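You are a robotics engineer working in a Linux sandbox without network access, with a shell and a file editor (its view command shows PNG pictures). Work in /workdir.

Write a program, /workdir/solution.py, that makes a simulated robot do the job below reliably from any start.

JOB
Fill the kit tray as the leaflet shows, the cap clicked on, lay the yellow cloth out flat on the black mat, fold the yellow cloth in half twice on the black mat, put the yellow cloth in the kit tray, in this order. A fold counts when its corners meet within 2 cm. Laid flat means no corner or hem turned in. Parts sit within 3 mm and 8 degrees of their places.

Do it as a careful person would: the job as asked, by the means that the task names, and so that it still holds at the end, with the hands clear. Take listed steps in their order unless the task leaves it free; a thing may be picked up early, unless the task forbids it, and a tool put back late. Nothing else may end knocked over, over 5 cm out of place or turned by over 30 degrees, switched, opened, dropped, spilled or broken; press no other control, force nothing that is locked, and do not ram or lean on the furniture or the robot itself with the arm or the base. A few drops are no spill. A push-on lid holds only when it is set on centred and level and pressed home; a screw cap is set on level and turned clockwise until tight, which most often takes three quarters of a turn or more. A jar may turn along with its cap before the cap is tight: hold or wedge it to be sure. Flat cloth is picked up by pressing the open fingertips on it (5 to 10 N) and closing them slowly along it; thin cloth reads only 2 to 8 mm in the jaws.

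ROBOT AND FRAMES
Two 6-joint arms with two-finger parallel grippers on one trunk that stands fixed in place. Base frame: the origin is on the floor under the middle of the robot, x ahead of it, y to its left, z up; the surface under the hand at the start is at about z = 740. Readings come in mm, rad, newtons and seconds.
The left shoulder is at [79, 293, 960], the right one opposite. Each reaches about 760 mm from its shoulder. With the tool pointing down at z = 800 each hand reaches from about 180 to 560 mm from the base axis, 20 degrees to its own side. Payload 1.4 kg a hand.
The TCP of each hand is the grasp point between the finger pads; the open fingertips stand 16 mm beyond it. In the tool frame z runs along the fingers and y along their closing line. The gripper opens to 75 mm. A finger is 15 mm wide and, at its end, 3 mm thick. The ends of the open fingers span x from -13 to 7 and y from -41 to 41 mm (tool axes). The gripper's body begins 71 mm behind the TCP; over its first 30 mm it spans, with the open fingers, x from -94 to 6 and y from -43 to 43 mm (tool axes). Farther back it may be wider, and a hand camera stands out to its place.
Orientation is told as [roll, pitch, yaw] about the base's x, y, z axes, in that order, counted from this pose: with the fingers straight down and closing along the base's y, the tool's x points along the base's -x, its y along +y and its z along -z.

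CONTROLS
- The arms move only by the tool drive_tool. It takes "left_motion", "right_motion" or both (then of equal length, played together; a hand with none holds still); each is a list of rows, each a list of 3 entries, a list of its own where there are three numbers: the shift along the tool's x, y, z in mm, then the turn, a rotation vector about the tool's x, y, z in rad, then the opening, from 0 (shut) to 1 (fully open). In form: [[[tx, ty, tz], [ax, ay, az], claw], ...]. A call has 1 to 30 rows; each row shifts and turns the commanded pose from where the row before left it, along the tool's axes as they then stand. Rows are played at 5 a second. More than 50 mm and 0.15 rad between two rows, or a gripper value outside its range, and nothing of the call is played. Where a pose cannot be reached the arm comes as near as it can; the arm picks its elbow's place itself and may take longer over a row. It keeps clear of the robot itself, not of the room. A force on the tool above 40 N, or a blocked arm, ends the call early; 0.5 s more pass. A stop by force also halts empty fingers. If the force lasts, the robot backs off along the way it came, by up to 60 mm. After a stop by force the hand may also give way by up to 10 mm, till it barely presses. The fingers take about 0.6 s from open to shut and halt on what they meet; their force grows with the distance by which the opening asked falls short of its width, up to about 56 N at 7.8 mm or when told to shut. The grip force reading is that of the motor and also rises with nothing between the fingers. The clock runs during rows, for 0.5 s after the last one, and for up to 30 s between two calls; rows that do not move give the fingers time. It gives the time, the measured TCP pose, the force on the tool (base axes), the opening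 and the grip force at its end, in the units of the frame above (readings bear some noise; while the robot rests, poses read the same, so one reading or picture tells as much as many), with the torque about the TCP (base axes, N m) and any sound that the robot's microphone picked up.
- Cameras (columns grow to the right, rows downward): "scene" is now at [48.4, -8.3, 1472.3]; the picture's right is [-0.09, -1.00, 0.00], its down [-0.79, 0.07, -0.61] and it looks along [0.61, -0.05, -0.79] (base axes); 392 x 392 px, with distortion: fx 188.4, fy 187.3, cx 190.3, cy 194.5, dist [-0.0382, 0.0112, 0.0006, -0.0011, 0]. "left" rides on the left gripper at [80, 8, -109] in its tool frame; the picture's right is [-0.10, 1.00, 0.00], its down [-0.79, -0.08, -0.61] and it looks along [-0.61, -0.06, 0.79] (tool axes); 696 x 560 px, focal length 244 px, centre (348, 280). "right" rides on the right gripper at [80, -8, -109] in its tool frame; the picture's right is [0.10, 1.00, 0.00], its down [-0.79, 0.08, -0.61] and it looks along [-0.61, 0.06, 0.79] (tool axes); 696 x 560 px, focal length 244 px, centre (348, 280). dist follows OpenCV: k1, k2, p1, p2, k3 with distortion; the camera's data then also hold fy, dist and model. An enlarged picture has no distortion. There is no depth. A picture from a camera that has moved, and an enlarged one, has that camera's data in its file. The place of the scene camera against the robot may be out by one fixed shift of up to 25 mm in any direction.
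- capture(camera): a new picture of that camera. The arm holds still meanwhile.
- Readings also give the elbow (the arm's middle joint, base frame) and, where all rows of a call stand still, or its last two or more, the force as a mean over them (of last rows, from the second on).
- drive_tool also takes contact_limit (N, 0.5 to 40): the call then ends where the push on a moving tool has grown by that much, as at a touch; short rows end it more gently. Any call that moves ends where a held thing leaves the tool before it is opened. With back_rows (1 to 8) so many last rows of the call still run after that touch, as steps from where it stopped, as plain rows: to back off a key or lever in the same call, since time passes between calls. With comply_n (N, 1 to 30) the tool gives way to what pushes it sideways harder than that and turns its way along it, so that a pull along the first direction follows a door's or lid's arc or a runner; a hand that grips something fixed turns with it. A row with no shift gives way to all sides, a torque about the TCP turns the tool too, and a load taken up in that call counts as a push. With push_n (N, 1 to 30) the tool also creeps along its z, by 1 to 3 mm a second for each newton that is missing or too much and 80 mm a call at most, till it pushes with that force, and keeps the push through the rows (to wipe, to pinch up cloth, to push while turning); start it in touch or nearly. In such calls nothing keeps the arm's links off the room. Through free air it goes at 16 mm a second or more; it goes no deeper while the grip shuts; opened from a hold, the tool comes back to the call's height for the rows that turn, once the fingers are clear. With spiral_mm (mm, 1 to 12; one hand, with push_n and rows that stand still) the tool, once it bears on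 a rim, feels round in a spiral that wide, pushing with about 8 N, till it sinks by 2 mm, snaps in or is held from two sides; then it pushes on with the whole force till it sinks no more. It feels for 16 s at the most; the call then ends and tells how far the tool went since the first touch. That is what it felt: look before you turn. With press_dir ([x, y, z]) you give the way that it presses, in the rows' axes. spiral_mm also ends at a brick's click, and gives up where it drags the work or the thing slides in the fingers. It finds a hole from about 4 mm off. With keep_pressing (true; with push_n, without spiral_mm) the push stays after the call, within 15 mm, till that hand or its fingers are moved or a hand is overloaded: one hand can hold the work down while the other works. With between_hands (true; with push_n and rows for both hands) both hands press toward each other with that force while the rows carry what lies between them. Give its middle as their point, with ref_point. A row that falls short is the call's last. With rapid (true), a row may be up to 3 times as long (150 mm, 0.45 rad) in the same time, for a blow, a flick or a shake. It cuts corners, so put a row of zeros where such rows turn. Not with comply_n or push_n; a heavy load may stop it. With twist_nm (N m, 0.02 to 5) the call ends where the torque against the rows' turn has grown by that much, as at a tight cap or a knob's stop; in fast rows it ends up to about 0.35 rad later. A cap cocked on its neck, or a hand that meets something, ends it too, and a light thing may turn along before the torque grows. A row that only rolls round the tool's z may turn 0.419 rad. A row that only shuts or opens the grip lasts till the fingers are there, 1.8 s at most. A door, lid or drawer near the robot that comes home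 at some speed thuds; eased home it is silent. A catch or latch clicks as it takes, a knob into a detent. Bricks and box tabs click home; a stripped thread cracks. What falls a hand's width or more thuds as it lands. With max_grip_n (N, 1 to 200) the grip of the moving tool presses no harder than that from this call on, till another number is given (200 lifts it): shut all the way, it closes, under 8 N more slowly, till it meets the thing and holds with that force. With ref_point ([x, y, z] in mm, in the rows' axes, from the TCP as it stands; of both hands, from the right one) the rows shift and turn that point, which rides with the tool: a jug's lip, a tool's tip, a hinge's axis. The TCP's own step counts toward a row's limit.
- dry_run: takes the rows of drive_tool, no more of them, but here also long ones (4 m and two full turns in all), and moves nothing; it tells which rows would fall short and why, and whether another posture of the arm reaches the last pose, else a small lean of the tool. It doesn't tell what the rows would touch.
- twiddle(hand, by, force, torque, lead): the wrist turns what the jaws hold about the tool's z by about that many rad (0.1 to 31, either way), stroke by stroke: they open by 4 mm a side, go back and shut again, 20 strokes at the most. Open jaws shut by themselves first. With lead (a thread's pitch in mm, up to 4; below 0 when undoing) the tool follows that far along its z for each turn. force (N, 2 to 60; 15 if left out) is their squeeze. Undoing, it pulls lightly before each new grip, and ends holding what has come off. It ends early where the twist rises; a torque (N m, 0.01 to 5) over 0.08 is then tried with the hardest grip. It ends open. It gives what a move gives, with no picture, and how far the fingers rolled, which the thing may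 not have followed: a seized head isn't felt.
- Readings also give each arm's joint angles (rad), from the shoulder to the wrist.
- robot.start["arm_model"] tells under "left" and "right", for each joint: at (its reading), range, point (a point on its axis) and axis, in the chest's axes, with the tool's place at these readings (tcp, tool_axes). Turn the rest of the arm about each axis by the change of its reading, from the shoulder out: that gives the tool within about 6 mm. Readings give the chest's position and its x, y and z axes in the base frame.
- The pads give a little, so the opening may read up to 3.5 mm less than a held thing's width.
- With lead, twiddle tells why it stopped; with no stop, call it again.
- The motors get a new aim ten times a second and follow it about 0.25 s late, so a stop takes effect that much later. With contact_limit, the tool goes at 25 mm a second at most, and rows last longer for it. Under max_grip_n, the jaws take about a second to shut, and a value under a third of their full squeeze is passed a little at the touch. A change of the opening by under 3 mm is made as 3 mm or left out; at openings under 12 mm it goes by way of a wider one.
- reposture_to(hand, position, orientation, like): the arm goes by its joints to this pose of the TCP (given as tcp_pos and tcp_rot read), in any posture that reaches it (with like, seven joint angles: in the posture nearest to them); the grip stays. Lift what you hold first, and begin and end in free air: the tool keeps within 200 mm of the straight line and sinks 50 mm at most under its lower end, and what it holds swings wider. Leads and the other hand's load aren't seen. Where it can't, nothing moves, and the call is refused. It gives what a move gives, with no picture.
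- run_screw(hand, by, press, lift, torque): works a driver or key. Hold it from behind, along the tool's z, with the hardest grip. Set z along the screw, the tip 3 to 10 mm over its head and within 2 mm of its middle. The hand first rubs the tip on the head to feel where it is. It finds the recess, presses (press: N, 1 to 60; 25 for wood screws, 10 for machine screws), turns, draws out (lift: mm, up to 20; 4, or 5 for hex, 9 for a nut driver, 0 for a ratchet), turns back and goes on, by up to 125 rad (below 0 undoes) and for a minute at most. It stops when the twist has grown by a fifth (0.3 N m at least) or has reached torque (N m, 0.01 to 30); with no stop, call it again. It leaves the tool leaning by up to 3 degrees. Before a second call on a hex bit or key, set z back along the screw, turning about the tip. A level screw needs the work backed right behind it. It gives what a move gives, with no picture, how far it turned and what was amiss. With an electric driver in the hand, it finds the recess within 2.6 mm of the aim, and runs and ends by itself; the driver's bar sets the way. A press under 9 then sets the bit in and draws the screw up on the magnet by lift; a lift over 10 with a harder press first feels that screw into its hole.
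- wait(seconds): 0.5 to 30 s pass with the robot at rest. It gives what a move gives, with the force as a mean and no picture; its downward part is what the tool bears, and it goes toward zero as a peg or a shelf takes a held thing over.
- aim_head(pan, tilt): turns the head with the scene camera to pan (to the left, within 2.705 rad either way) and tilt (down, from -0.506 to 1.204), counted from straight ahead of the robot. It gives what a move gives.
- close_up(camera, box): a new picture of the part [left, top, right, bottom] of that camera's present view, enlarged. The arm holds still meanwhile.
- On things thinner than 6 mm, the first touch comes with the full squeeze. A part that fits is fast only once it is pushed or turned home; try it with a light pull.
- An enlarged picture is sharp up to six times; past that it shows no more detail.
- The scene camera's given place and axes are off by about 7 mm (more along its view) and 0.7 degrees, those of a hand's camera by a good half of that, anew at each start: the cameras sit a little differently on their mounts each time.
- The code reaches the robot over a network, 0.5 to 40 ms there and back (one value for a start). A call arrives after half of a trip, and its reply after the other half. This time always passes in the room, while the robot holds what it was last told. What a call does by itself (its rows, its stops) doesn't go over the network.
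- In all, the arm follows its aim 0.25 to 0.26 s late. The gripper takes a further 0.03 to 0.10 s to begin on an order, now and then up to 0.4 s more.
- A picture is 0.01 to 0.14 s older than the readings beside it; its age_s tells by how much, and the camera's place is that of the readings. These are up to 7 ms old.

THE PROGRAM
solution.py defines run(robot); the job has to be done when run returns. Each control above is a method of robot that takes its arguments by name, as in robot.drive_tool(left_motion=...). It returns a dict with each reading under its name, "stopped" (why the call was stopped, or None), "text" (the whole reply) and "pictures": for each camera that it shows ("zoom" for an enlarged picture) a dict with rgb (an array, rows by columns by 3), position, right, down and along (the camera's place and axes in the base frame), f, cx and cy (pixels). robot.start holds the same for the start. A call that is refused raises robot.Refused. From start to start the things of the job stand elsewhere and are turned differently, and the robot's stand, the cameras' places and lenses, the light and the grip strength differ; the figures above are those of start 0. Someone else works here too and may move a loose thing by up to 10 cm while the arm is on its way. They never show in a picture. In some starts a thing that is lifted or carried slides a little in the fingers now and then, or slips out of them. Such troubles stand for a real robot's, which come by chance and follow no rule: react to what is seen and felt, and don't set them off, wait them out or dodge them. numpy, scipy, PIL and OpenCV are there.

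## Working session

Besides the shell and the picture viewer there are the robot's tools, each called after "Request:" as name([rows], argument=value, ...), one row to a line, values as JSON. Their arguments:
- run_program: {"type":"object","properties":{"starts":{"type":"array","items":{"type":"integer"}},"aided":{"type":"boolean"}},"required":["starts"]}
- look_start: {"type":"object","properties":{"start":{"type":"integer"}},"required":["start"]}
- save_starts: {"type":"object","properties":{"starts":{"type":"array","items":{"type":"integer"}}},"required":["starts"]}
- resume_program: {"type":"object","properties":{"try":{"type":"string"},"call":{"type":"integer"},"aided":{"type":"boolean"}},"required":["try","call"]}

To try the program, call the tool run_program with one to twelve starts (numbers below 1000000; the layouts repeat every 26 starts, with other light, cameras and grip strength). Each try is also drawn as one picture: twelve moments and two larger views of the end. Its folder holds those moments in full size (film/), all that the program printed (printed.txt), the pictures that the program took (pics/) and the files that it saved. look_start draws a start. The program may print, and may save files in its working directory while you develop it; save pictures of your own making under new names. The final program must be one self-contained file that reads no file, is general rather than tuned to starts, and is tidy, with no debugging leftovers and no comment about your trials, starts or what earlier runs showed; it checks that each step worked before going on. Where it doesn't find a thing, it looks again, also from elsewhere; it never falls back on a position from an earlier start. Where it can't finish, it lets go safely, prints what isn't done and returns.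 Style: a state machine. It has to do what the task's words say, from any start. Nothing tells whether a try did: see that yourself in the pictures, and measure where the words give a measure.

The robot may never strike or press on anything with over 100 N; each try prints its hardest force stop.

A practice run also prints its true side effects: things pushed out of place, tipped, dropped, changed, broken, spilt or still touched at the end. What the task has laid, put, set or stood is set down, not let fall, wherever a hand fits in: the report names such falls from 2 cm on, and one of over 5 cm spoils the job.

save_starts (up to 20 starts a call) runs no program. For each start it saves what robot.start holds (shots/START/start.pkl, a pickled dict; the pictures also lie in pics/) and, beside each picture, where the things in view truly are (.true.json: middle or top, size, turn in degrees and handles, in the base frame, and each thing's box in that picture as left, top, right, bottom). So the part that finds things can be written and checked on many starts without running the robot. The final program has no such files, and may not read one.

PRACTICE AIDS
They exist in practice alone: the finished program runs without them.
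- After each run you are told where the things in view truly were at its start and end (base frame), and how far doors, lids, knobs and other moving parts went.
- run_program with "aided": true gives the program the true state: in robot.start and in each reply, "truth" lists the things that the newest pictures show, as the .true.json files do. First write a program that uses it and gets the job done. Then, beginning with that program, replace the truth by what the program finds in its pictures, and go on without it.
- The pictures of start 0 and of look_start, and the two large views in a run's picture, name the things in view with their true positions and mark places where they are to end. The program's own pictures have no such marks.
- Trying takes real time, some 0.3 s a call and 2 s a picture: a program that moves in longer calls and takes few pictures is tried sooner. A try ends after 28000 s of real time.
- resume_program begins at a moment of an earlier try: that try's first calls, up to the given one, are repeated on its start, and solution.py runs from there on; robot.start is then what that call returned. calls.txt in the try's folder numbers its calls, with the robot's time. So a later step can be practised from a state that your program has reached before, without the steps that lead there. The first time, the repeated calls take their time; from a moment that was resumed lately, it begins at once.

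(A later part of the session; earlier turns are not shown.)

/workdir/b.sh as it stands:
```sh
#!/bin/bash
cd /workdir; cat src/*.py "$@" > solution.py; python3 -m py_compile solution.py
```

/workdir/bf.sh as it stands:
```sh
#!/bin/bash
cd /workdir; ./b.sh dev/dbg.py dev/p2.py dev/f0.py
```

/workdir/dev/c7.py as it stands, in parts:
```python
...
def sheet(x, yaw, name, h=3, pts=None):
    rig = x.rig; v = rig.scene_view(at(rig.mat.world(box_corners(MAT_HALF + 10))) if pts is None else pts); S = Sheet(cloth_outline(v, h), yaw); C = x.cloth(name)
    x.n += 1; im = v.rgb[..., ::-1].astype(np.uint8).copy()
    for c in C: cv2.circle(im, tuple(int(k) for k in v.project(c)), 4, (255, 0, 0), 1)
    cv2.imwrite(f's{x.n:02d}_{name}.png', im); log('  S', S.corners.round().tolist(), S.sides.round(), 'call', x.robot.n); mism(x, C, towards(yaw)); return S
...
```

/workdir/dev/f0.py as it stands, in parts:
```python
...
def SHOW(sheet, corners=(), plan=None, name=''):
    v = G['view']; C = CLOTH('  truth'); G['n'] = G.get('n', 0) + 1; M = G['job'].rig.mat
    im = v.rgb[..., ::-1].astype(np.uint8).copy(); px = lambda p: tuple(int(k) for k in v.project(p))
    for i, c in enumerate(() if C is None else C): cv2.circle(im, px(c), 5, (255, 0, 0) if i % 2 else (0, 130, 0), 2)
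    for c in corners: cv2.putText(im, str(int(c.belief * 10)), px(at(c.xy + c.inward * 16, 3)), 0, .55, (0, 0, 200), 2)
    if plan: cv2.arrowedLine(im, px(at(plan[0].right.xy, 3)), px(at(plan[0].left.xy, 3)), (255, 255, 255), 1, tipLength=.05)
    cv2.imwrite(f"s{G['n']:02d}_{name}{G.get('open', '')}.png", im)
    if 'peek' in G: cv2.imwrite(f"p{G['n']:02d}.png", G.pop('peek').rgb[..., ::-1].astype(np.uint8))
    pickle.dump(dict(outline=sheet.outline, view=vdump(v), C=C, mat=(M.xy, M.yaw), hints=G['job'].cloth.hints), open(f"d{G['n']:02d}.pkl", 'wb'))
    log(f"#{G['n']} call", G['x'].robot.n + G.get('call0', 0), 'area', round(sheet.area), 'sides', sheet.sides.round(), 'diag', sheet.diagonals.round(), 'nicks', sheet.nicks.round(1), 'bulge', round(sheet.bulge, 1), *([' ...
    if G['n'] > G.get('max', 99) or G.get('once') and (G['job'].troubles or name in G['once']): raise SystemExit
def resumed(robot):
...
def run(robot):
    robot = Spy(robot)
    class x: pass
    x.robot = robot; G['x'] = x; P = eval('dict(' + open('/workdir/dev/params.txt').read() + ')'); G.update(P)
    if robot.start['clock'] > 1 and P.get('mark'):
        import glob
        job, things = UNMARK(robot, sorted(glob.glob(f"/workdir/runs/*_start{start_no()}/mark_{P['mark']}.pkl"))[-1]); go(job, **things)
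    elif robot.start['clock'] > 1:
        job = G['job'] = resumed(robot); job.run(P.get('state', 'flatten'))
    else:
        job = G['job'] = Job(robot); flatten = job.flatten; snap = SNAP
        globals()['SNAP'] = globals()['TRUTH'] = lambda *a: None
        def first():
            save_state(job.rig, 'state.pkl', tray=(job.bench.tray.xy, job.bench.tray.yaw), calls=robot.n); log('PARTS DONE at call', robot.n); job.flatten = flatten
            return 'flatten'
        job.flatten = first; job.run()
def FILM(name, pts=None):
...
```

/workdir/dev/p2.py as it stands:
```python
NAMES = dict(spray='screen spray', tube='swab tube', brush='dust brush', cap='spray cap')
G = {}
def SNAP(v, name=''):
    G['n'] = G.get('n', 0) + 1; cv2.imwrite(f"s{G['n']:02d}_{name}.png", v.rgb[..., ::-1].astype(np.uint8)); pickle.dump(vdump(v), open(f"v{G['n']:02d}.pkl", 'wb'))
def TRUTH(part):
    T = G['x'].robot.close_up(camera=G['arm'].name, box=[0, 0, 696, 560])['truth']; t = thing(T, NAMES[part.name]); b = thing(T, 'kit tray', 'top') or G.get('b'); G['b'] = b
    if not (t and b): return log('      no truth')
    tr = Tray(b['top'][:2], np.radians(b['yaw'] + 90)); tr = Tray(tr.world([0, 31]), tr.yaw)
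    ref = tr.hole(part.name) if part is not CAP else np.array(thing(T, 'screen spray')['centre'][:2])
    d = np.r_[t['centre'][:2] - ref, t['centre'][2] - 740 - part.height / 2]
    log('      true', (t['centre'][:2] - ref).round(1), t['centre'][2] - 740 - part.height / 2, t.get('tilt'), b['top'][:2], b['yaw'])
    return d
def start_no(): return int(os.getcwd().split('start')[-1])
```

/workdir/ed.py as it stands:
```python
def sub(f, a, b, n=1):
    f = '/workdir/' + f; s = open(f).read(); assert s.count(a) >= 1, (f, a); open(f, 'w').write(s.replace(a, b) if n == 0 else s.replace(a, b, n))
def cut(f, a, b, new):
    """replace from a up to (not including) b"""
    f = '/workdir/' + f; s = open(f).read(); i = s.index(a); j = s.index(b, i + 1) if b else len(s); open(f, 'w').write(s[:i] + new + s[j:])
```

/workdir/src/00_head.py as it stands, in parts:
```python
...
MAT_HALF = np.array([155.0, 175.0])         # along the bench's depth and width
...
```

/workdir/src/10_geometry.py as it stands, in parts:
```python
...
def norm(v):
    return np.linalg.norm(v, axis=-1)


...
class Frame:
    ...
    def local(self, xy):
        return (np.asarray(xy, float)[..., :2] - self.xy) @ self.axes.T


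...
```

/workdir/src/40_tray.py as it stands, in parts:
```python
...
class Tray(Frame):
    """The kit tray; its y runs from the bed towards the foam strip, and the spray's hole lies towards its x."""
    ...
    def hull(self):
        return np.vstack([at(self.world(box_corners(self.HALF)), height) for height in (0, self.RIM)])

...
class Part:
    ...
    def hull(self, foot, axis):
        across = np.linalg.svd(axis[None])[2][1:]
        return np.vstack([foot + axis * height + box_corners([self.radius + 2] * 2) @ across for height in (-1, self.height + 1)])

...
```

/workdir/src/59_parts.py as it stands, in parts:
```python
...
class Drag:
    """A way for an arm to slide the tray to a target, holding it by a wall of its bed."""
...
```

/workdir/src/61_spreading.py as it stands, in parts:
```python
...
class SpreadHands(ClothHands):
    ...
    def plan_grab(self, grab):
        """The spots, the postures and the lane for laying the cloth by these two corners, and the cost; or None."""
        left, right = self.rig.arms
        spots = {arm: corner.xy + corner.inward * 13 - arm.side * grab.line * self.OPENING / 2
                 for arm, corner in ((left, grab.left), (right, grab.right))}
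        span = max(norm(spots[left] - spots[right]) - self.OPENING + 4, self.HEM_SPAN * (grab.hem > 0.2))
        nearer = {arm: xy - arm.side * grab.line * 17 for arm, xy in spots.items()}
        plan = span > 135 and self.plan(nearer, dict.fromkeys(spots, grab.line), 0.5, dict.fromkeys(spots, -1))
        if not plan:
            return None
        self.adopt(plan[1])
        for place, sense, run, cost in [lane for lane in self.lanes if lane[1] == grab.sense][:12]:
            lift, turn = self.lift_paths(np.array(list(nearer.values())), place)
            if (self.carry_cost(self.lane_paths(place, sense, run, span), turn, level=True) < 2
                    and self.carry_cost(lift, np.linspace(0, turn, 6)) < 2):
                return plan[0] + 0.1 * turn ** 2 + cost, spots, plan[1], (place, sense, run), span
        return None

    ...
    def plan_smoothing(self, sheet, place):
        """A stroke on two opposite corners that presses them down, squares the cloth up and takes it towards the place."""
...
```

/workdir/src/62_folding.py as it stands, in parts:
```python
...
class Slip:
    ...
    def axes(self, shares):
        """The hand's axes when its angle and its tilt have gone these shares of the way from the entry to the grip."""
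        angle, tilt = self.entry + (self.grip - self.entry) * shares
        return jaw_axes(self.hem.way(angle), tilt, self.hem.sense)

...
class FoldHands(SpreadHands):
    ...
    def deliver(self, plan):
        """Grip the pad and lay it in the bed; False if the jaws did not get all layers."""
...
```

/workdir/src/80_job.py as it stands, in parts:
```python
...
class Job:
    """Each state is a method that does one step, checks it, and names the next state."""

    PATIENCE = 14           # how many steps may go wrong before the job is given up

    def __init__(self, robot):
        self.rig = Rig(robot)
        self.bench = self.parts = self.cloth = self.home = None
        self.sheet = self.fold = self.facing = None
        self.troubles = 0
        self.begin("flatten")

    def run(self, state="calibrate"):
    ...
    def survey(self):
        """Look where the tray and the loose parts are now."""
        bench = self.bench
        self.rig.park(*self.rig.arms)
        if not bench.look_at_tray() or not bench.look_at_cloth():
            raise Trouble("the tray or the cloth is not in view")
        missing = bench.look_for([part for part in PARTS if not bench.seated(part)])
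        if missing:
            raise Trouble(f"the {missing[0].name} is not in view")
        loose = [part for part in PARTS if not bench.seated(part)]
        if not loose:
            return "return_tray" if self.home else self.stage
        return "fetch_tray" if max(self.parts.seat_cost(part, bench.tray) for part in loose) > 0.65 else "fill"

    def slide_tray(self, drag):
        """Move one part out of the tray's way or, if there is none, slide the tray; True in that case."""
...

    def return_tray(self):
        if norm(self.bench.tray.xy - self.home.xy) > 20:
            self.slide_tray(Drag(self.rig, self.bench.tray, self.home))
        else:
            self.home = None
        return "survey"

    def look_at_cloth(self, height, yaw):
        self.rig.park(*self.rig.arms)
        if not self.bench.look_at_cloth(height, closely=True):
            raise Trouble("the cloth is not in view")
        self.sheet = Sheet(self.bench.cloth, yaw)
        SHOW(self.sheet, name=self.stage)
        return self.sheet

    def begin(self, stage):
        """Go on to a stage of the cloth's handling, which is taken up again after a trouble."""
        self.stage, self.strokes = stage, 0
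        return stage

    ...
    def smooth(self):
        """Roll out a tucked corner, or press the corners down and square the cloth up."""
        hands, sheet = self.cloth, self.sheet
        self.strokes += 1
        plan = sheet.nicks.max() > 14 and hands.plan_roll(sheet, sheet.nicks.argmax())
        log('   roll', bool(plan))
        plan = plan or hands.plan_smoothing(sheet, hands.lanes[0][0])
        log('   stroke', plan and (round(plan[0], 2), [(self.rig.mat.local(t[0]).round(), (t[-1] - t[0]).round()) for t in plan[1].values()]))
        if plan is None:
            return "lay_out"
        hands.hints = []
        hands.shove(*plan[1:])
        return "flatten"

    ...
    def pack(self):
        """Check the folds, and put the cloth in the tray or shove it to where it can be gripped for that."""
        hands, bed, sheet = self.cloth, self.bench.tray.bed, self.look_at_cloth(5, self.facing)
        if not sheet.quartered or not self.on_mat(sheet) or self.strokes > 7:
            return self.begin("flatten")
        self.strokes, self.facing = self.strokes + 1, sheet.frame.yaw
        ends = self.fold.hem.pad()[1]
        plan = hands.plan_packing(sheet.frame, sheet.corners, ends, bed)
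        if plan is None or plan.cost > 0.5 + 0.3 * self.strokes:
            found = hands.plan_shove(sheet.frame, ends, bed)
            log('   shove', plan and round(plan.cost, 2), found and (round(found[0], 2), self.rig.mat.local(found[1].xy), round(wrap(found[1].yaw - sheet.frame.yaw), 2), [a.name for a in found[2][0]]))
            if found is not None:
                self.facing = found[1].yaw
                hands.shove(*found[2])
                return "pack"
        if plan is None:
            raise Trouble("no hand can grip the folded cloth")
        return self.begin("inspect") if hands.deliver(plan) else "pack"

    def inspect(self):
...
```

```bash
cd /workdir && python3 - <<'E'
from ed import *
f = 'src/80_job.py'
sub(f, '''        if not loose:
            return "return_tray" if self.home else self.stage
''', '''        if not loose:
            if self.home and norm(bench.tray.xy - self.home.xy) < 20:
                self.home = None
            return "place_tray" if norm(bench.tray.xy - self.tray_place().xy) >= 20 else self.stage
''')
cut(f, "    def return_tray(self):", "    def look_at_cloth", '''    def tray_place(self):
        """Where the filled tray is to stand: where it was found, but off the mat until the cloth is in it."""
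        mat, home = self.rig.mat, self.home or self.bench.tray
        overlap = MAT_HALF[1] + 25 - mat.local(home.hull())[:, 1].min()
        return home if self.stage == "inspect" or overlap < 35 else Tray(home.xy + mat.axes[1] * overlap, home.yaw)

    def place_tray(self):
        self.home = self.home or self.bench.tray
        self.slide_tray(Drag(self.rig, self.bench.tray, self.tray_place()))
        return "survey"

''')
sub(f, '''        return self.begin("inspect") if hands.deliver(plan) else "pack"
''', '''        if hands.deliver(plan):
            self.begin("inspect")
        return "survey"
''')
sub(f, "PATIENCE = 14 ", "PATIENCE = 30 ")
sub(f, '''        plan = plan or hands.plan_smoothing(sheet, hands.lanes[0][0])
''', '''        if not plan and (sheet.nicks.max() < 9 or self.strokes == 1):
            plan = hands.plan_smoothing(sheet, hands.lanes[0][0])
''')
sub(f, '''        if plan is None:
            return "lay_out"
        hands.hints = []''', '''        if not plan:
            return "lay_out"
        hands.hints = []''')
f = 'dev/f0.py'
sub(f, "job.flatten = first; job.run()", "job.flatten = first; G['n'] = 0; job.run()")
sub(f, "G.get('once') and (G['job'].troubles or name in G['once'])", "G.get('once') and (G['job'].troubles or name in G['once']) or G['job'].rig.reply['clock'] > G.get('tmax', 1e9)")
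E
echo "max=16, tmax=1500" > dev/params.txt; ./bf.sh
```

```text
(no output)
```

Request:
run_program(starts=[28,56,59,34,39,41,98,51], aided=true)

```text
start 28: the program ran to its end; ended at 957 s after 673 calls; force stops 0; side effects: none; picture: runs/170_start28/film.png
truly, at the start (base frame, mm): screen spray middle [503.0, -20.0, 784.0], turned 58.0 degrees; dust brush middle [385.0, 134.0, 776.0], turned -64.0 degrees; swab tube middle [582.0, 75.0, 773.0], turned 151.0 degrees; spray cap middle [642.0, 245.0, 753.0], turned -123.0 degrees; yellow cloth middle [288.0, 305.0, 757.0], its own corners [[306.0, 419.0, 742.0], [317.0, 324.0, 741.0], [365.0, 231.0, 741.0], [192.0, 308.0, 740.0]], 32% lying open; black mat top [372.0, 65.0, 740.0], turned -90.0 degrees; kit tray top [495.0, 354.0, 744.0], turned -90.0 degrees; kit tray middle [495.0, 385.0, 755.0], turned -90.0 degrees; thumb nut middle [505.0, -155.0, 745.0], turned -90.0 degrees; face plate middle [585.0, -270.0, 755.0], turned -90.0 degrees; panel rest middle [585.0, -270.0, 746.0], turned -90.0 degrees; terminal case middle [585.0, -445.0, 766.0], turned -90.0 degrees; thumb nut middle [557.0, -155.0, 745.0], turned -90.0 degrees; keyboard unit middle [522.0, -597.0, 745.0], turned -88.0 degrees; thumb nut middle [609.0, -155.0, 745.0], turned -90.0 degrees
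truly, at the end (base frame, mm): screen spray middle [547.0, 475.0, 787.0], turned 158.0 degrees; dust brush middle [488.0, 475.0, 780.0], turned -28.0 degrees; swab tube middle [433.0, 474.0, 777.0], turned -163.0 degrees; spray cap middle [547.0, 475.0, 823.0], turned -98.0 degrees; yellow cloth middle [402.0, 54.0, 746.0], its own corners [[512.0, -63.0, 755.0], [529.0, 161.0, 748.0], [314.0, 162.0, 754.0], [295.0, 33.0, 745.0]], 76% lying open; black mat top [372.0, 65.0, 740.0], turned -90.0 degrees; kit tray top [493.0, 353.0, 744.0], turned -89.0 degrees; kit tray middle [492.0, 384.0, 755.0], turned -89.0 degrees

start 56: the program ran to its end; ended at 980 s after 683 calls; force stops 0; side effects: none; picture: runs/170_start56/film.png
truly, at the start (base frame, mm): screen spray middle [440.0, 189.0, 784.0], turned 10.0 degrees; dust brush middle [627.0, -40.0, 776.0], turned -26.0 degrees; swab tube middle [621.0, 192.0, 773.0], turned 64.0 degrees; spray cap middle [448.0, 21.0, 753.0], turned 166.0 degrees; yellow cloth middle [371.0, 444.0, 761.0], its own corners [[367.0, 542.0, 742.0], [368.0, 466.0, 741.0], [448.0, 373.0, 741.0], [295.0, 443.0, 741.0]], 29% lying open; black mat top [422.0, 115.0, 740.0], turned -90.0 degrees; kit tray top [545.0, 404.0, 744.0], turned -90.0 degrees; terminal case middle [635.0, -395.0, 766.0], turned -90.0 degrees; keyboard unit middle [572.0, -547.0, 745.0], turned -88.0 degrees; kit tray middle [545.0, 435.0, 755.0], turned -90.0 degrees; face plate middle [635.0, -220.0, 755.0], turned -90.0 degrees; thumb nut middle [555.0, -105.0, 745.0], turned -90.0 degrees; panel rest middle [635.0, -220.0, 746.0], turned -90.0 degrees; thumb nut middle [607.0, -105.0, 745.0], turned -90.0 degrees
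truly, at the end (base frame, mm): screen spray middle [597.0, 526.0, 787.0], turned 83.0 degrees; dust brush middle [538.0, 525.0, 780.0], turned 29.0 degrees; swab tube middle [482.0, 524.0, 777.0], turned 102.0 degrees; spray cap middle [597.0, 526.0, 823.0], turned -138.0 degrees; yellow cloth middle [425.0, 113.0, 742.0], its own corners [[299.0, 241.0, 741.0], [551.0, 239.0, 742.0], [551.0, -16.0, 741.0], [299.0, -13.0, 741.0]], 100% lying open; black mat top [422.0, 115.0, 740.0], turned -90.0 degrees; kit tray top [542.0, 403.0, 744.0], turned -89.0 degrees

start 59: the program ran to its end; ended at 634 s after 556 calls; force stops 0; side effects: care spray is still touched; picture: runs/170_start59/film.png
truly, at the start (base frame, mm): screen spray middle [343.0, -36.0, 784.0], turned -169.0 degrees; dust brush middle [458.0, -394.0, 776.0], turned -154.0 degrees; swab tube middle [561.0, -321.0, 773.0], turned -90.0 degrees; spray cap middle [638.0, -266.0, 753.0], turned 62.0 degrees; yellow cloth middle [308.0, 97.0, 757.0], its own corners [[338.0, 202.0, 741.0], [330.0, 124.0, 741.0], [381.0, 16.0, 752.0], [203.0, 104.0, 741.0]], 33% lying open; black mat top [372.0, -185.0, 740.0], turned -90.0 degrees; kit tray top [495.0, 104.0, 744.0], turned -90.0 degrees; kit tray middle [495.0, 135.0, 755.0], turned -90.0 degrees; thumb nut middle [505.0, -405.0, 745.0], turned -90.0 degrees
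truly, at the end (base frame, mm): screen spray middle [176.0, 86.0, 787.0], turned 71.0 degrees; dust brush middle [185.0, 27.0, 780.0], turned 41.0 degrees; swab tube middle [194.0, -27.0, 777.0], turned 141.0 degrees; spray cap middle [176.0, 86.0, 823.0], turned -92.0 degrees; yellow cloth middle [297.0, -159.0, 745.0], its own corners [[262.0, -58.0, 744.0], [388.0, -33.0, 762.0], [433.0, -270.0, 741.0], [191.0, -281.0, 728.0]], 78% lying open; black mat top [372.0, -185.0, 740.0], turned -90.0 degrees; kit tray top [305.0, 51.0, 744.0], turned 9.0 degrees
Stopped in the step 'survey': the tray or the cloth is not in view.

start 34: the program ran to its end; ended at 186 s after 540 calls; force stops 0; side effects: none; picture: runs/170_start34/film.png
truly, at the start (base frame, mm): screen spray middle [649.0, -218.0, 784.0], turned 125.0 degrees; dust brush middle [503.0, -259.0, 776.0], turned 79.0 degrees; swab tube middle [568.0, -77.0, 773.0], turned 95.0 degrees; spray cap middle [413.0, -80.0, 753.0], turned 53.0 degrees; yellow cloth middle [354.0, 11.0, 758.0], its own corners [[311.0, 114.0, 741.0], [366.0, 36.0, 741.0], [449.0, 2.0, 745.0], [270.0, -38.0, 741.0]], 30% lying open; black mat top [422.0, -235.0, 740.0], turned -90.0 degrees; kit tray top [545.0, 54.0, 744.0], turned -90.0 degrees; kit tray middle [545.0, 85.0, 755.0], turned -90.0 degrees
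truly, at the end (base frame, mm): screen spray middle [649.0, -218.0, 784.0], turned 125.0 degrees; dust brush middle [503.0, -259.0, 776.0], turned 79.0 degrees; swab tube middle [568.0, -77.0, 773.0], turned 95.0 degrees; yellow cloth middle [354.0, 11.0, 758.0], its own corners [[311.0, 114.0, 741.0], [366.0, 36.0, 741.0], [449.0, 2.0, 745.0], [270.0, -38.0, 741.0]], 30% lying open; black mat top [422.0, -235.0, 740.0], turned -90.0 degrees; kit tray top [545.0, 54.0, 744.0], turned -90.0 degrees
Stopped in the step 'survey': the cap is not in view.

start 39: the program ran to its end; ended at 1077 s after 761 calls; force stops 0; side effects: none; picture: runs/170_start39/film.png
truly, at the start (base frame, mm): screen spray middle [407.0, -13.0, 784.0], turned 120.0 degrees; dust brush middle [551.0, -151.0, 776.0], turned 142.0 degrees; swab tube middle [470.0, -336.0, 773.0], turned 63.0 degrees; spray cap middle [453.0, -243.0, 753.0], turned -48.0 degrees; yellow cloth middle [464.0, 111.0, 759.0], its own corners [[529.0, 198.0, 741.0], [495.0, 108.0, 741.0], [487.0, 7.0, 741.0], [389.0, 159.0, 741.0]], 29% lying open; black mat top [344.0, -111.0, 740.0], turned -135.0 degrees; kit tray top [636.0, 6.0, 744.0], turned -135.0 degrees; face plate middle [258.0, -499.0, 755.0], turned -135.0 degrees; panel rest middle [258.0, -499.0, 746.0], turned -135.0 degrees; thumb nut middle [320.0, -397.0, 745.0], turned -135.0 degrees; thumb nut middle [356.0, -434.0, 745.0], turned -135.0 degrees; thumb nut middle [283.0, -361.0, 745.0], turned -135.0 degrees; thumb nut middle [393.0, -471.0, 745.0], turned -135.0 degrees; encoder knob middle [375.0, -573.0, 747.0], turned -135.0 degrees; encoder knob middle [332.0, -615.0, 747.0], turned -135.0 degrees; terminal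 case middle [134.0, -622.0, 766.0], turned -135.0 degrees
truly, at the end (base frame, mm): screen spray middle [760.0, 45.0, 787.0], turned 90.0 degrees; dust brush middle [719.0, 87.0, 780.0], turned -126.0 degrees; swab tube middle [680.0, 126.0, 777.0], turned 62.0 degrees; spray cap middle [760.0, 45.0, 823.0], turned -51.0 degrees; yellow cloth middle [352.0, -81.0, 752.0], its own corners [[363.0, 84.0, 753.0], [300.0, -98.0, 743.0], [300.0, -245.0, 742.0], [397.0, -98.0, 741.0]], 40% lying open; black mat top [344.0, -111.0, 740.0], turned -135.0 degrees; kit tray top [633.0, 0.0, 744.0], turned -136.0 degrees; terminal case middle [134.0, -622.0, 766.0], turned -135.0 degrees; face plate middle [258.0, -499.0, 755.0], turned -135.0 degrees; panel rest middle [258.0, -499.0, 746.0], turned -135.0 degrees; thumb nut middle [283.0, -361.0, 745.0], turned -135.0 degrees; encoder knob middle [332.0, -615.0, 747.0], turned -135.0 degrees; thumb nut middle [320.0, -397.0, 745.0], turned -135.0 degrees; keyboard unit middle [-18.0, -685.0, 745.0], turned -133.0 degrees; thumb nut middle [356.0, -434.0, 745.0], turned -135.0 degrees; encoder knob middle [375.0, -573.0, 747.0], turned -135.0 degrees

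start 41: the program ran to its end; ended at 1036 s after 707 calls; force stops 0; side effects: none; picture: runs/170_start41/film.png
truly, at the start (base frame, mm): screen spray middle [360.0, -13.0, 784.0], turned 74.0 degrees; dust brush middle [390.0, -101.0, 776.0], turned 4.0 degrees; swab tube middle [649.0, -10.0, 773.0], turned 170.0 degrees; spray cap middle [474.0, -149.0, 753.0], turned -111.0 degrees; yellow cloth middle [292.0, 273.0, 759.0], its own corners [[285.0, 370.0, 744.0], [304.0, 293.0, 741.0], [376.0, 214.0, 741.0], [193.0, 265.0, 740.0]], 31% lying open; black mat top [372.0, -85.0, 740.0], turned -90.0 degrees; kit tray top [495.0, 204.0, 744.0], turned -90.0 degrees; kit tray middle [495.0, 235.0, 755.0], turned -90.0 degrees; thumb nut middle [505.0, -305.0, 745.0], turned -90.0 degrees; thumb nut middle [557.0, -305.0, 745.0], turned -90.0 degrees; face plate middle [585.0, -420.0, 755.0], turned -90.0 degrees; panel rest middle [585.0, -420.0, 746.0], turned -90.0 degrees; thumb nut middle [609.0, -305.0, 745.0], turned -90.0 degrees; terminal case middle [585.0, -595.0, 766.0], turned -90.0 degrees; thumb nut middle [661.0, -305.0, 745.0], turned -90.0 degrees
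truly, at the end (base frame, mm): screen spray middle [546.0, 326.0, 787.0], turned -177.0 degrees; dust brush middle [487.0, 325.0, 780.0], turned 71.0 degrees; swab tube middle [432.0, 325.0, 777.0], turned -121.0 degrees; spray cap middle [546.0, 326.0, 823.0], turned -59.0 degrees; yellow cloth middle [494.0, 208.0, 753.0], its own corners [[567.0, 172.0, 745.0], [538.0, 145.0, 745.0], [555.0, 149.0, 747.0], [540.0, 148.0, 748.0]], 26% lying open; black mat top [372.0, -85.0, 740.0], turned -90.0 degrees; kit tray top [492.0, 203.0, 744.0], turned -89.0 degrees

start 98: the program ran to its end; ended at 984 s after 661 calls; force stops 0; side effects: none; picture: runs/170_start98/film.png
truly, at the start (base frame, mm): screen spray middle [780.0, -170.0, 784.0], turned -50.0 degrees; dust brush middle [500.0, -166.0, 776.0], turned 70.0 degrees; swab tube middle [599.0, -218.0, 773.0], turned 65.0 degrees; spray cap middle [488.0, -102.0, 753.0], turned 29.0 degrees; yellow cloth middle [424.0, 134.0, 759.0], its own corners [[392.0, 246.0, 741.0], [444.0, 163.0, 741.0], [518.0, 105.0, 757.0], [342.0, 87.0, 741.0]], 30% lying open; black mat top [472.0, -85.0, 740.0], turned -90.0 degrees; kit tray top [595.0, 204.0, 744.0], turned -90.0 degrees; kit tray middle [595.0, 235.0, 755.0], turned -90.0 degrees; thumb nut middle [605.0, -305.0, 745.0], turned -90.0 degrees
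truly, at the end (base frame, mm): screen spray middle [651.0, 326.0, 787.0], turned 14.0 degrees; dust brush middle [592.0, 325.0, 780.0], turned 107.0 degrees; swab tube middle [536.0, 325.0, 777.0], turned 161.0 degrees; spray cap middle [651.0, 326.0, 823.0], turned 97.0 degrees; yellow cloth middle [598.0, 211.0, 751.0], its own corners [[583.0, 128.0, 745.0], [584.0, 127.0, 750.0], [582.0, 128.0, 751.0], [585.0, 153.0, 747.0]], 25% lying open; black mat top [472.0, -85.0, 740.0], turned -90.0 degrees; kit tray top [596.0, 203.0, 744.0], turned -90.0 degrees

start 51: the program ran to its end; ended at 631 s after 403 calls; force stops 0; side effects: none; picture: runs/170_start51/film.png
truly, at the start (base frame, mm): screen spray middle [405.0, -93.0, 784.0], turned -49.0 degrees; dust brush middle [409.0, -242.0, 776.0], turned 34.0 degrees; swab tube middle [396.0, -345.0, 773.0], turned 160.0 degrees; spray cap middle [625.0, -222.0, 753.0], turned -60.0 degrees; yellow cloth middle [490.0, 186.0, 756.0], its own corners [[579.0, 260.0, 742.0], [522.0, 176.0, 741.0], [499.0, 85.0, 741.0], [429.0, 244.0, 710.0]], 32% lying open; black mat top [344.0, -111.0, 740.0], turned -135.0 degrees; kit tray top [620.0, -12.0, 744.0], turned 46.0 degrees; face plate middle [258.0, -499.0, 755.0], turned -135.0 degrees; panel rest middle [258.0, -499.0, 746.0], turned -135.0 degrees; thumb nut middle [320.0, -397.0, 745.0], turned -135.0 degrees; thumb nut middle [356.0, -434.0, 745.0], turned -135.0 degrees; thumb nut middle [283.0, -361.0, 745.0], turned -135.0 degrees; thumb nut middle [393.0, -471.0, 745.0], turned -135.0 degrees; encoder knob middle [375.0, -573.0, 747.0], turned -135.0 degrees; encoder knob middle [332.0, -615.0, 747.0], turned -135.0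 degrees; terminal case middle [134.0, -622.0, 766.0], turned -135.0 degrees
truly, at the end (base frame, mm): screen spray middle [490.0, -64.0, 787.0], turned -27.0 degrees; dust brush middle [533.0, -105.0, 780.0], turned 9.0 degrees; swab tube middle [588.0, -143.0, 790.0], turned 170.0 degrees; spray cap middle [490.0, -64.0, 823.0], turned -75.0 degrees; yellow cloth middle [490.0, 186.0, 756.0], its own corners [[579.0, 260.0, 742.0], [522.0, 176.0, 741.0], [499.0, 85.0, 741.0], [429.0, 244.0, 710.0]], 32% lying open; black mat top [344.0, -111.0, 740.0], turned -135.0 degrees; kit tray top [615.0, -14.0, 744.0], turned 47.0 degrees; face plate middle [258.0, -499.0, 755.0], turned -135.0 degrees; panel rest middle [258.0, -499.0, 746.0], turned -135.0 degrees; terminal case middle [134.0, -622.0, 766.0], turned -135.0 degrees; thumb nut middle [283.0, -361.0, 745.0], turned -135.0 degrees; thumb nut middle [320.0, -397.0, 745.0], turned -135.0 degrees; thumb nut middle [356.0, -434.0, 745.0], turned -135.0 degrees; encoder knob middle [332.0, -615.0, 747.0], turned -135.0 degrees; encoder knob middle [375.0, -573.0, 747.0], turned -135.0 degrees; thumb nut middle [393.0, -471.0, 745.0], turned -135.0 degrees
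Stopped in the step 'place_tray': the tray did not follow the hand.
```

```bash
cd /workdir; ls -d runs/170_*; for d in runs/170_*; do echo $d $(stat -c '%y' $d/log.txt | cut -c12-19) $(wc -l < $d/calls.txt) $(tail -1 $d/calls.txt | cut -c1-80); done; wc -l src/*.py; cat cl.sh; cat bf.sh; cat dev/f0.py
```

```text
runs/170_start28
runs/170_start34
runs/170_start39
runs/170_start41
runs/170_start51
runs/170_start56
runs/170_start59
runs/170_start98
runs/170_start28 15:35:26 673 673 957.0 s capture
runs/170_start34 15:08:10 540 540 185.7 s drive_tool
runs/170_start39 15:30:05 757 757 1076.8 s capture
runs/170_start41 15:35:30 707 707 1036.0 s capture
runs/170_start51 15:11:28 403 403 631.2 s drive_tool
runs/170_start56 15:31:46 683 683 980.2 s capture
runs/170_start59 15:17:25 556 556 633.9 s drive_tool
runs/170_start98 15:33:26 661 661 984.3 s capture
    26 src/00_head.py
   279 src/10_geometry.py
   294 src/20_arm.py
   403 src/30_rig.py
   247 src/40_tray.py
   128 src/55_cloth_sight.py
   118 src/58_bench.py
   353 src/59_parts.py
   288 src/60_cloth_moves.py
   223 src/61_spreading.py
   361 src/62_folding.py
   261 src/80_job.py
  2981 total
#!/bin/bash
# cloth logs and pictures of the last N runs
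cd /workdir; ds=$(ls -d runs/* | tail -$1); for d in $ds; do echo "== $d"; grep -E "^TROUBLE" $d/log.txt | sort | uniq -c; (grep -q "PARTS DONE" $d/log.txt && sed -n '/PARTS DONE/,$p' $d/log.txt || cat $d/log.txt) | grep -E "${2:-.}" | sed 's/np.float64//g; s/array//g; s/, /,/g' | cut -c1-${5:-200}; done
python3 - $ds <<P
import sys, glob, cv2, numpy as np
h, cols = ${4:-190}, ${3:-8}; rows = []
for d in sys.argv[1:]:
    ims = []
    for f in sorted(glob.glob(d + '/s[0-9]*.png')):
        im = cv2.imread(f); im = cv2.resize(im, (h, h), interpolation=cv2.INTER_AREA); cv2.putText(im, d.split('start')[-1] + ' ' + f.split('/s')[-1][:-4], (2, 12), 0, .42, (0, 0, 255), 1, cv2.LINE_AA); ims.append(im)
    for i in range(0, len(ims), cols): r = ims[i:i + cols]; rows.append(np.hstack(r + [np.zeros((h, h, 3), np.uint8)] * (cols - len(r))))
cv2.imwrite('view/a.png', np.vstack(rows) if rows else np.zeros((9, 9, 3), np.uint8))
P
#!/bin/bash
cd /workdir; ./b.sh dev/dbg.py dev/p2.py dev/f0.py
def CLOTH(name='', show=True):
    T = G['x'].robot.capture(camera='scene').get('truth'); rig = G['job'].rig
    if not T: return
    if thing(T, 'black mat', 'top') and 'W0' not in G: G['W0'] = [t for t in T if t['name'] == 'black mat']
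    if 'W0' in G: G['W'] = truth_frame(rig, G['W0'])
    c = thing(T, 'yellow cloth')
    if c is None or 'W' not in G: return log(name, 'no cloth')
    C = G['W'](c['own_corners']); G['open'] = c['lies_open']
    if show: log(name, np.c_[rig.mat.local(C), C[:, 2] - 740].round().astype(int).tolist(), 'top', c['top_z'] - 740, 'open', c['lies_open'], 'pairs', np.sort([norm(C[i] - C[j]) for i in range(4) for j in range(i)]).round().astype(int).tolist())
    return C
def SHOW(sheet, corners=(), plan=None, name=''):
    v = G['view']; C = CLOTH('  truth'); G['n'] = G.get('n', 0) + 1; M = G['job'].rig.mat
    im = v.rgb[..., ::-1].astype(np.uint8).copy(); px = lambda p: tuple(int(k) for k in v.project(p))
    for i, c in enumerate(() if C is None else C): cv2.circle(im, px(c), 5, (255, 0, 0) if i % 2 else (0, 130, 0), 2)
    for c in corners: cv2.putText(im, str(int(c.belief * 10)), px(at(c.xy + c.inward * 16, 3)), 0, .55, (0, 0, 200), 2)
    if plan: cv2.arrowedLine(im, px(at(plan[0].right.xy, 3)), px(at(plan[0].left.xy, 3)), (255, 255, 255), 1, tipLength=.05)
    cv2.imwrite(f"s{G['n']:02d}_{name}{G.get('open', '')}.png", im)
    if 'peek' in G: cv2.imwrite(f"p{G['n']:02d}.png", G.pop('peek').rgb[..., ::-1].astype(np.uint8))
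    pickle.dump(dict(outline=sheet.outline, view=vdump(v), C=C, mat=(M.xy, M.yaw), hints=G['job'].cloth.hints), open(f"d{G['n']:02d}.pkl", 'wb'))
    log(f"#{G['n']} call", G['x'].robot.n + G.get('call0', 0), 'area', round(sheet.area), 'sides', sheet.sides.round(), 'diag', sheet.diagonals.round(), 'nicks', sheet.nicks.round(1), 'bulge', round(sheet.bulge, 1), *(['worth', round(plan[0].worth, 2), 'hem', round(plan[0].hem, 2), 'chord', round(plan[0].chord)] if plan else []))
    if G['n'] > G.get('max', 99) or G.get('once') and (G['job'].troubles or name in G['once']) or G['job'].rig.reply['clock'] > G.get('tmax', 1e9): raise SystemExit
def resumed(robot):
    import glob
    n = start_no(); f = sorted(glob.glob(f'/workdir/runs/*_start{n}/state.pkl'))[-1]
    if not os.path.exists(f'/workdir/shots/{n}'): os.symlink(f'/workdir/shots/{n % 26}', f'/workdir/shots/{n}')
    job = Job.__new__(Job); job.rig, d = load_state(robot, f); job.troubles = 0; job.begin(G.get('state', 'flatten')); job.facing = G.get('facing'); job.home = None; rig = job.rig
    B = job.bench = Bench(rig); job.parts, job.cloth = PartHands(rig, B), FoldHands(rig); B.tray = Tray(*d['tray'])
    for p in PARTS: B.put(p, B.seat(p))
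    return job
@guard
def run(robot):
    robot = Spy(robot)
    class x: pass
    x.robot = robot; G['x'] = x; P = eval('dict(' + open('/workdir/dev/params.txt').read() + ')'); G.update(P)
    if robot.start['clock'] > 1 and P.get('mark'):
        import glob
        job, things = UNMARK(robot, sorted(glob.glob(f"/workdir/runs/*_start{start_no()}/mark_{P['mark']}.pkl"))[-1]); go(job, **things)
    elif robot.start['clock'] > 1:
        job = G['job'] = resumed(robot); job.run(P.get('state', 'flatten'))
    else:
        job = G['job'] = Job(robot); flatten = job.flatten; snap = SNAP
        globals()['SNAP'] = globals()['TRUTH'] = lambda *a: None
        def first():
            save_state(job.rig, 'state.pkl', tray=(job.bench.tray.xy, job.bench.tray.yaw), calls=robot.n); log('PARTS DONE at call', robot.n); job.flatten = flatten
            return 'flatten'
        job.flatten = first; G['n'] = 0; job.run()
def FILM(name, pts=None):
    rig = G['job'].rig; v = rig.scene_view(np.vstack([at(rig.mat.world(box_corners(MAT_HALF + 10)), h) for h in (0, 120)]) if pts is None else pts); C = CLOTH(name); G['k'] = G.get('k', 0) + 1
    im = v.rgb[..., ::-1].astype(np.uint8).copy()
    for i, c in enumerate(() if C is None else C): cv2.circle(im, tuple(int(k) for k in v.project(c)), 5, (255, 0, 0) if i % 2 else (0, 130, 0), 2)
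    cv2.imwrite(f"s{G.get('n', 0):02d}z{G['k']:02d}_{name.strip()}.png", im)
def REL(name, plan):
    C = CLOTH(show=False); h = plan.hem
    if C is None: return
    f = lambda p, o: [int(round(v)) for v in ((p[:2] - o) @ h.inward, (p[:2] - o) @ h.along, p[2] - 740)]
    if name in ('laid', 'slip') and G.get('plan') is not plan: G['plan'] = plan; G['order'] = np.argsort(norm(C[:, :2] - h.loose))
    C = C[G['order']]; o = h.opposite if name in ('down', 'out') else h.loose; tip = jaw_tip(plan.arm)
    log('   ', name, 'near', f(C[0], o), f(C[1], o), 'far', f(C[2], h.opposite), f(C[3], h.opposite), 'tip', f(tip, o), 'max', round(max(norm(a - b) for a in C for b in C)))
    if G.get('film2'): FILM2(name, plan)
def FILM2(name, plan):
    rig = G['job'].rig; v = rig.hand_zoom(plan.arm, np.vstack([at(jaw_tip(plan.arm)[:2] + box_corners([45, 45]), h) for h in (0, 30)])); G['k'] = G.get('k', 0) + 1
    cv2.imwrite(f"s{G.get('n', 0):02d}z{G['k']:02d}_{name}.png", v.rgb[..., ::-1].astype(np.uint8))
def MARK(name, **things):
    class P(pickle.Pickler):
        def persistent_id(s, o):
            if isinstance(o, Spy): return 'robot'
            if isinstance(o, type) and globals().get(o.__name__) is o and o.__module__ == Job.__module__: return o.__name__
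            if isinstance(o, Part): return 'part%d' % PARTS.index(o)
    job = G['job']; d = job.__dict__.pop('flatten', None)
    P(open(f'mark_{name}.pkl', 'wb')).dump((job, things, {k: G[k] for k in ('W0', 'order', 'n', 'plan') if k in G})); log('MARK', name, 'call +', G['x'].robot.n)
    if d: job.flatten = d
def UNMARK(robot, path):
    class U(pickle.Unpickler):
        def persistent_load(s, k): return robot if k == 'robot' else PARTS[int(k[4:])] if k.startswith('part') else globals()[k]
    job, things, g = U(open(path, 'rb')).load(); G.update(g); G['job'] = job
    return job, things
```

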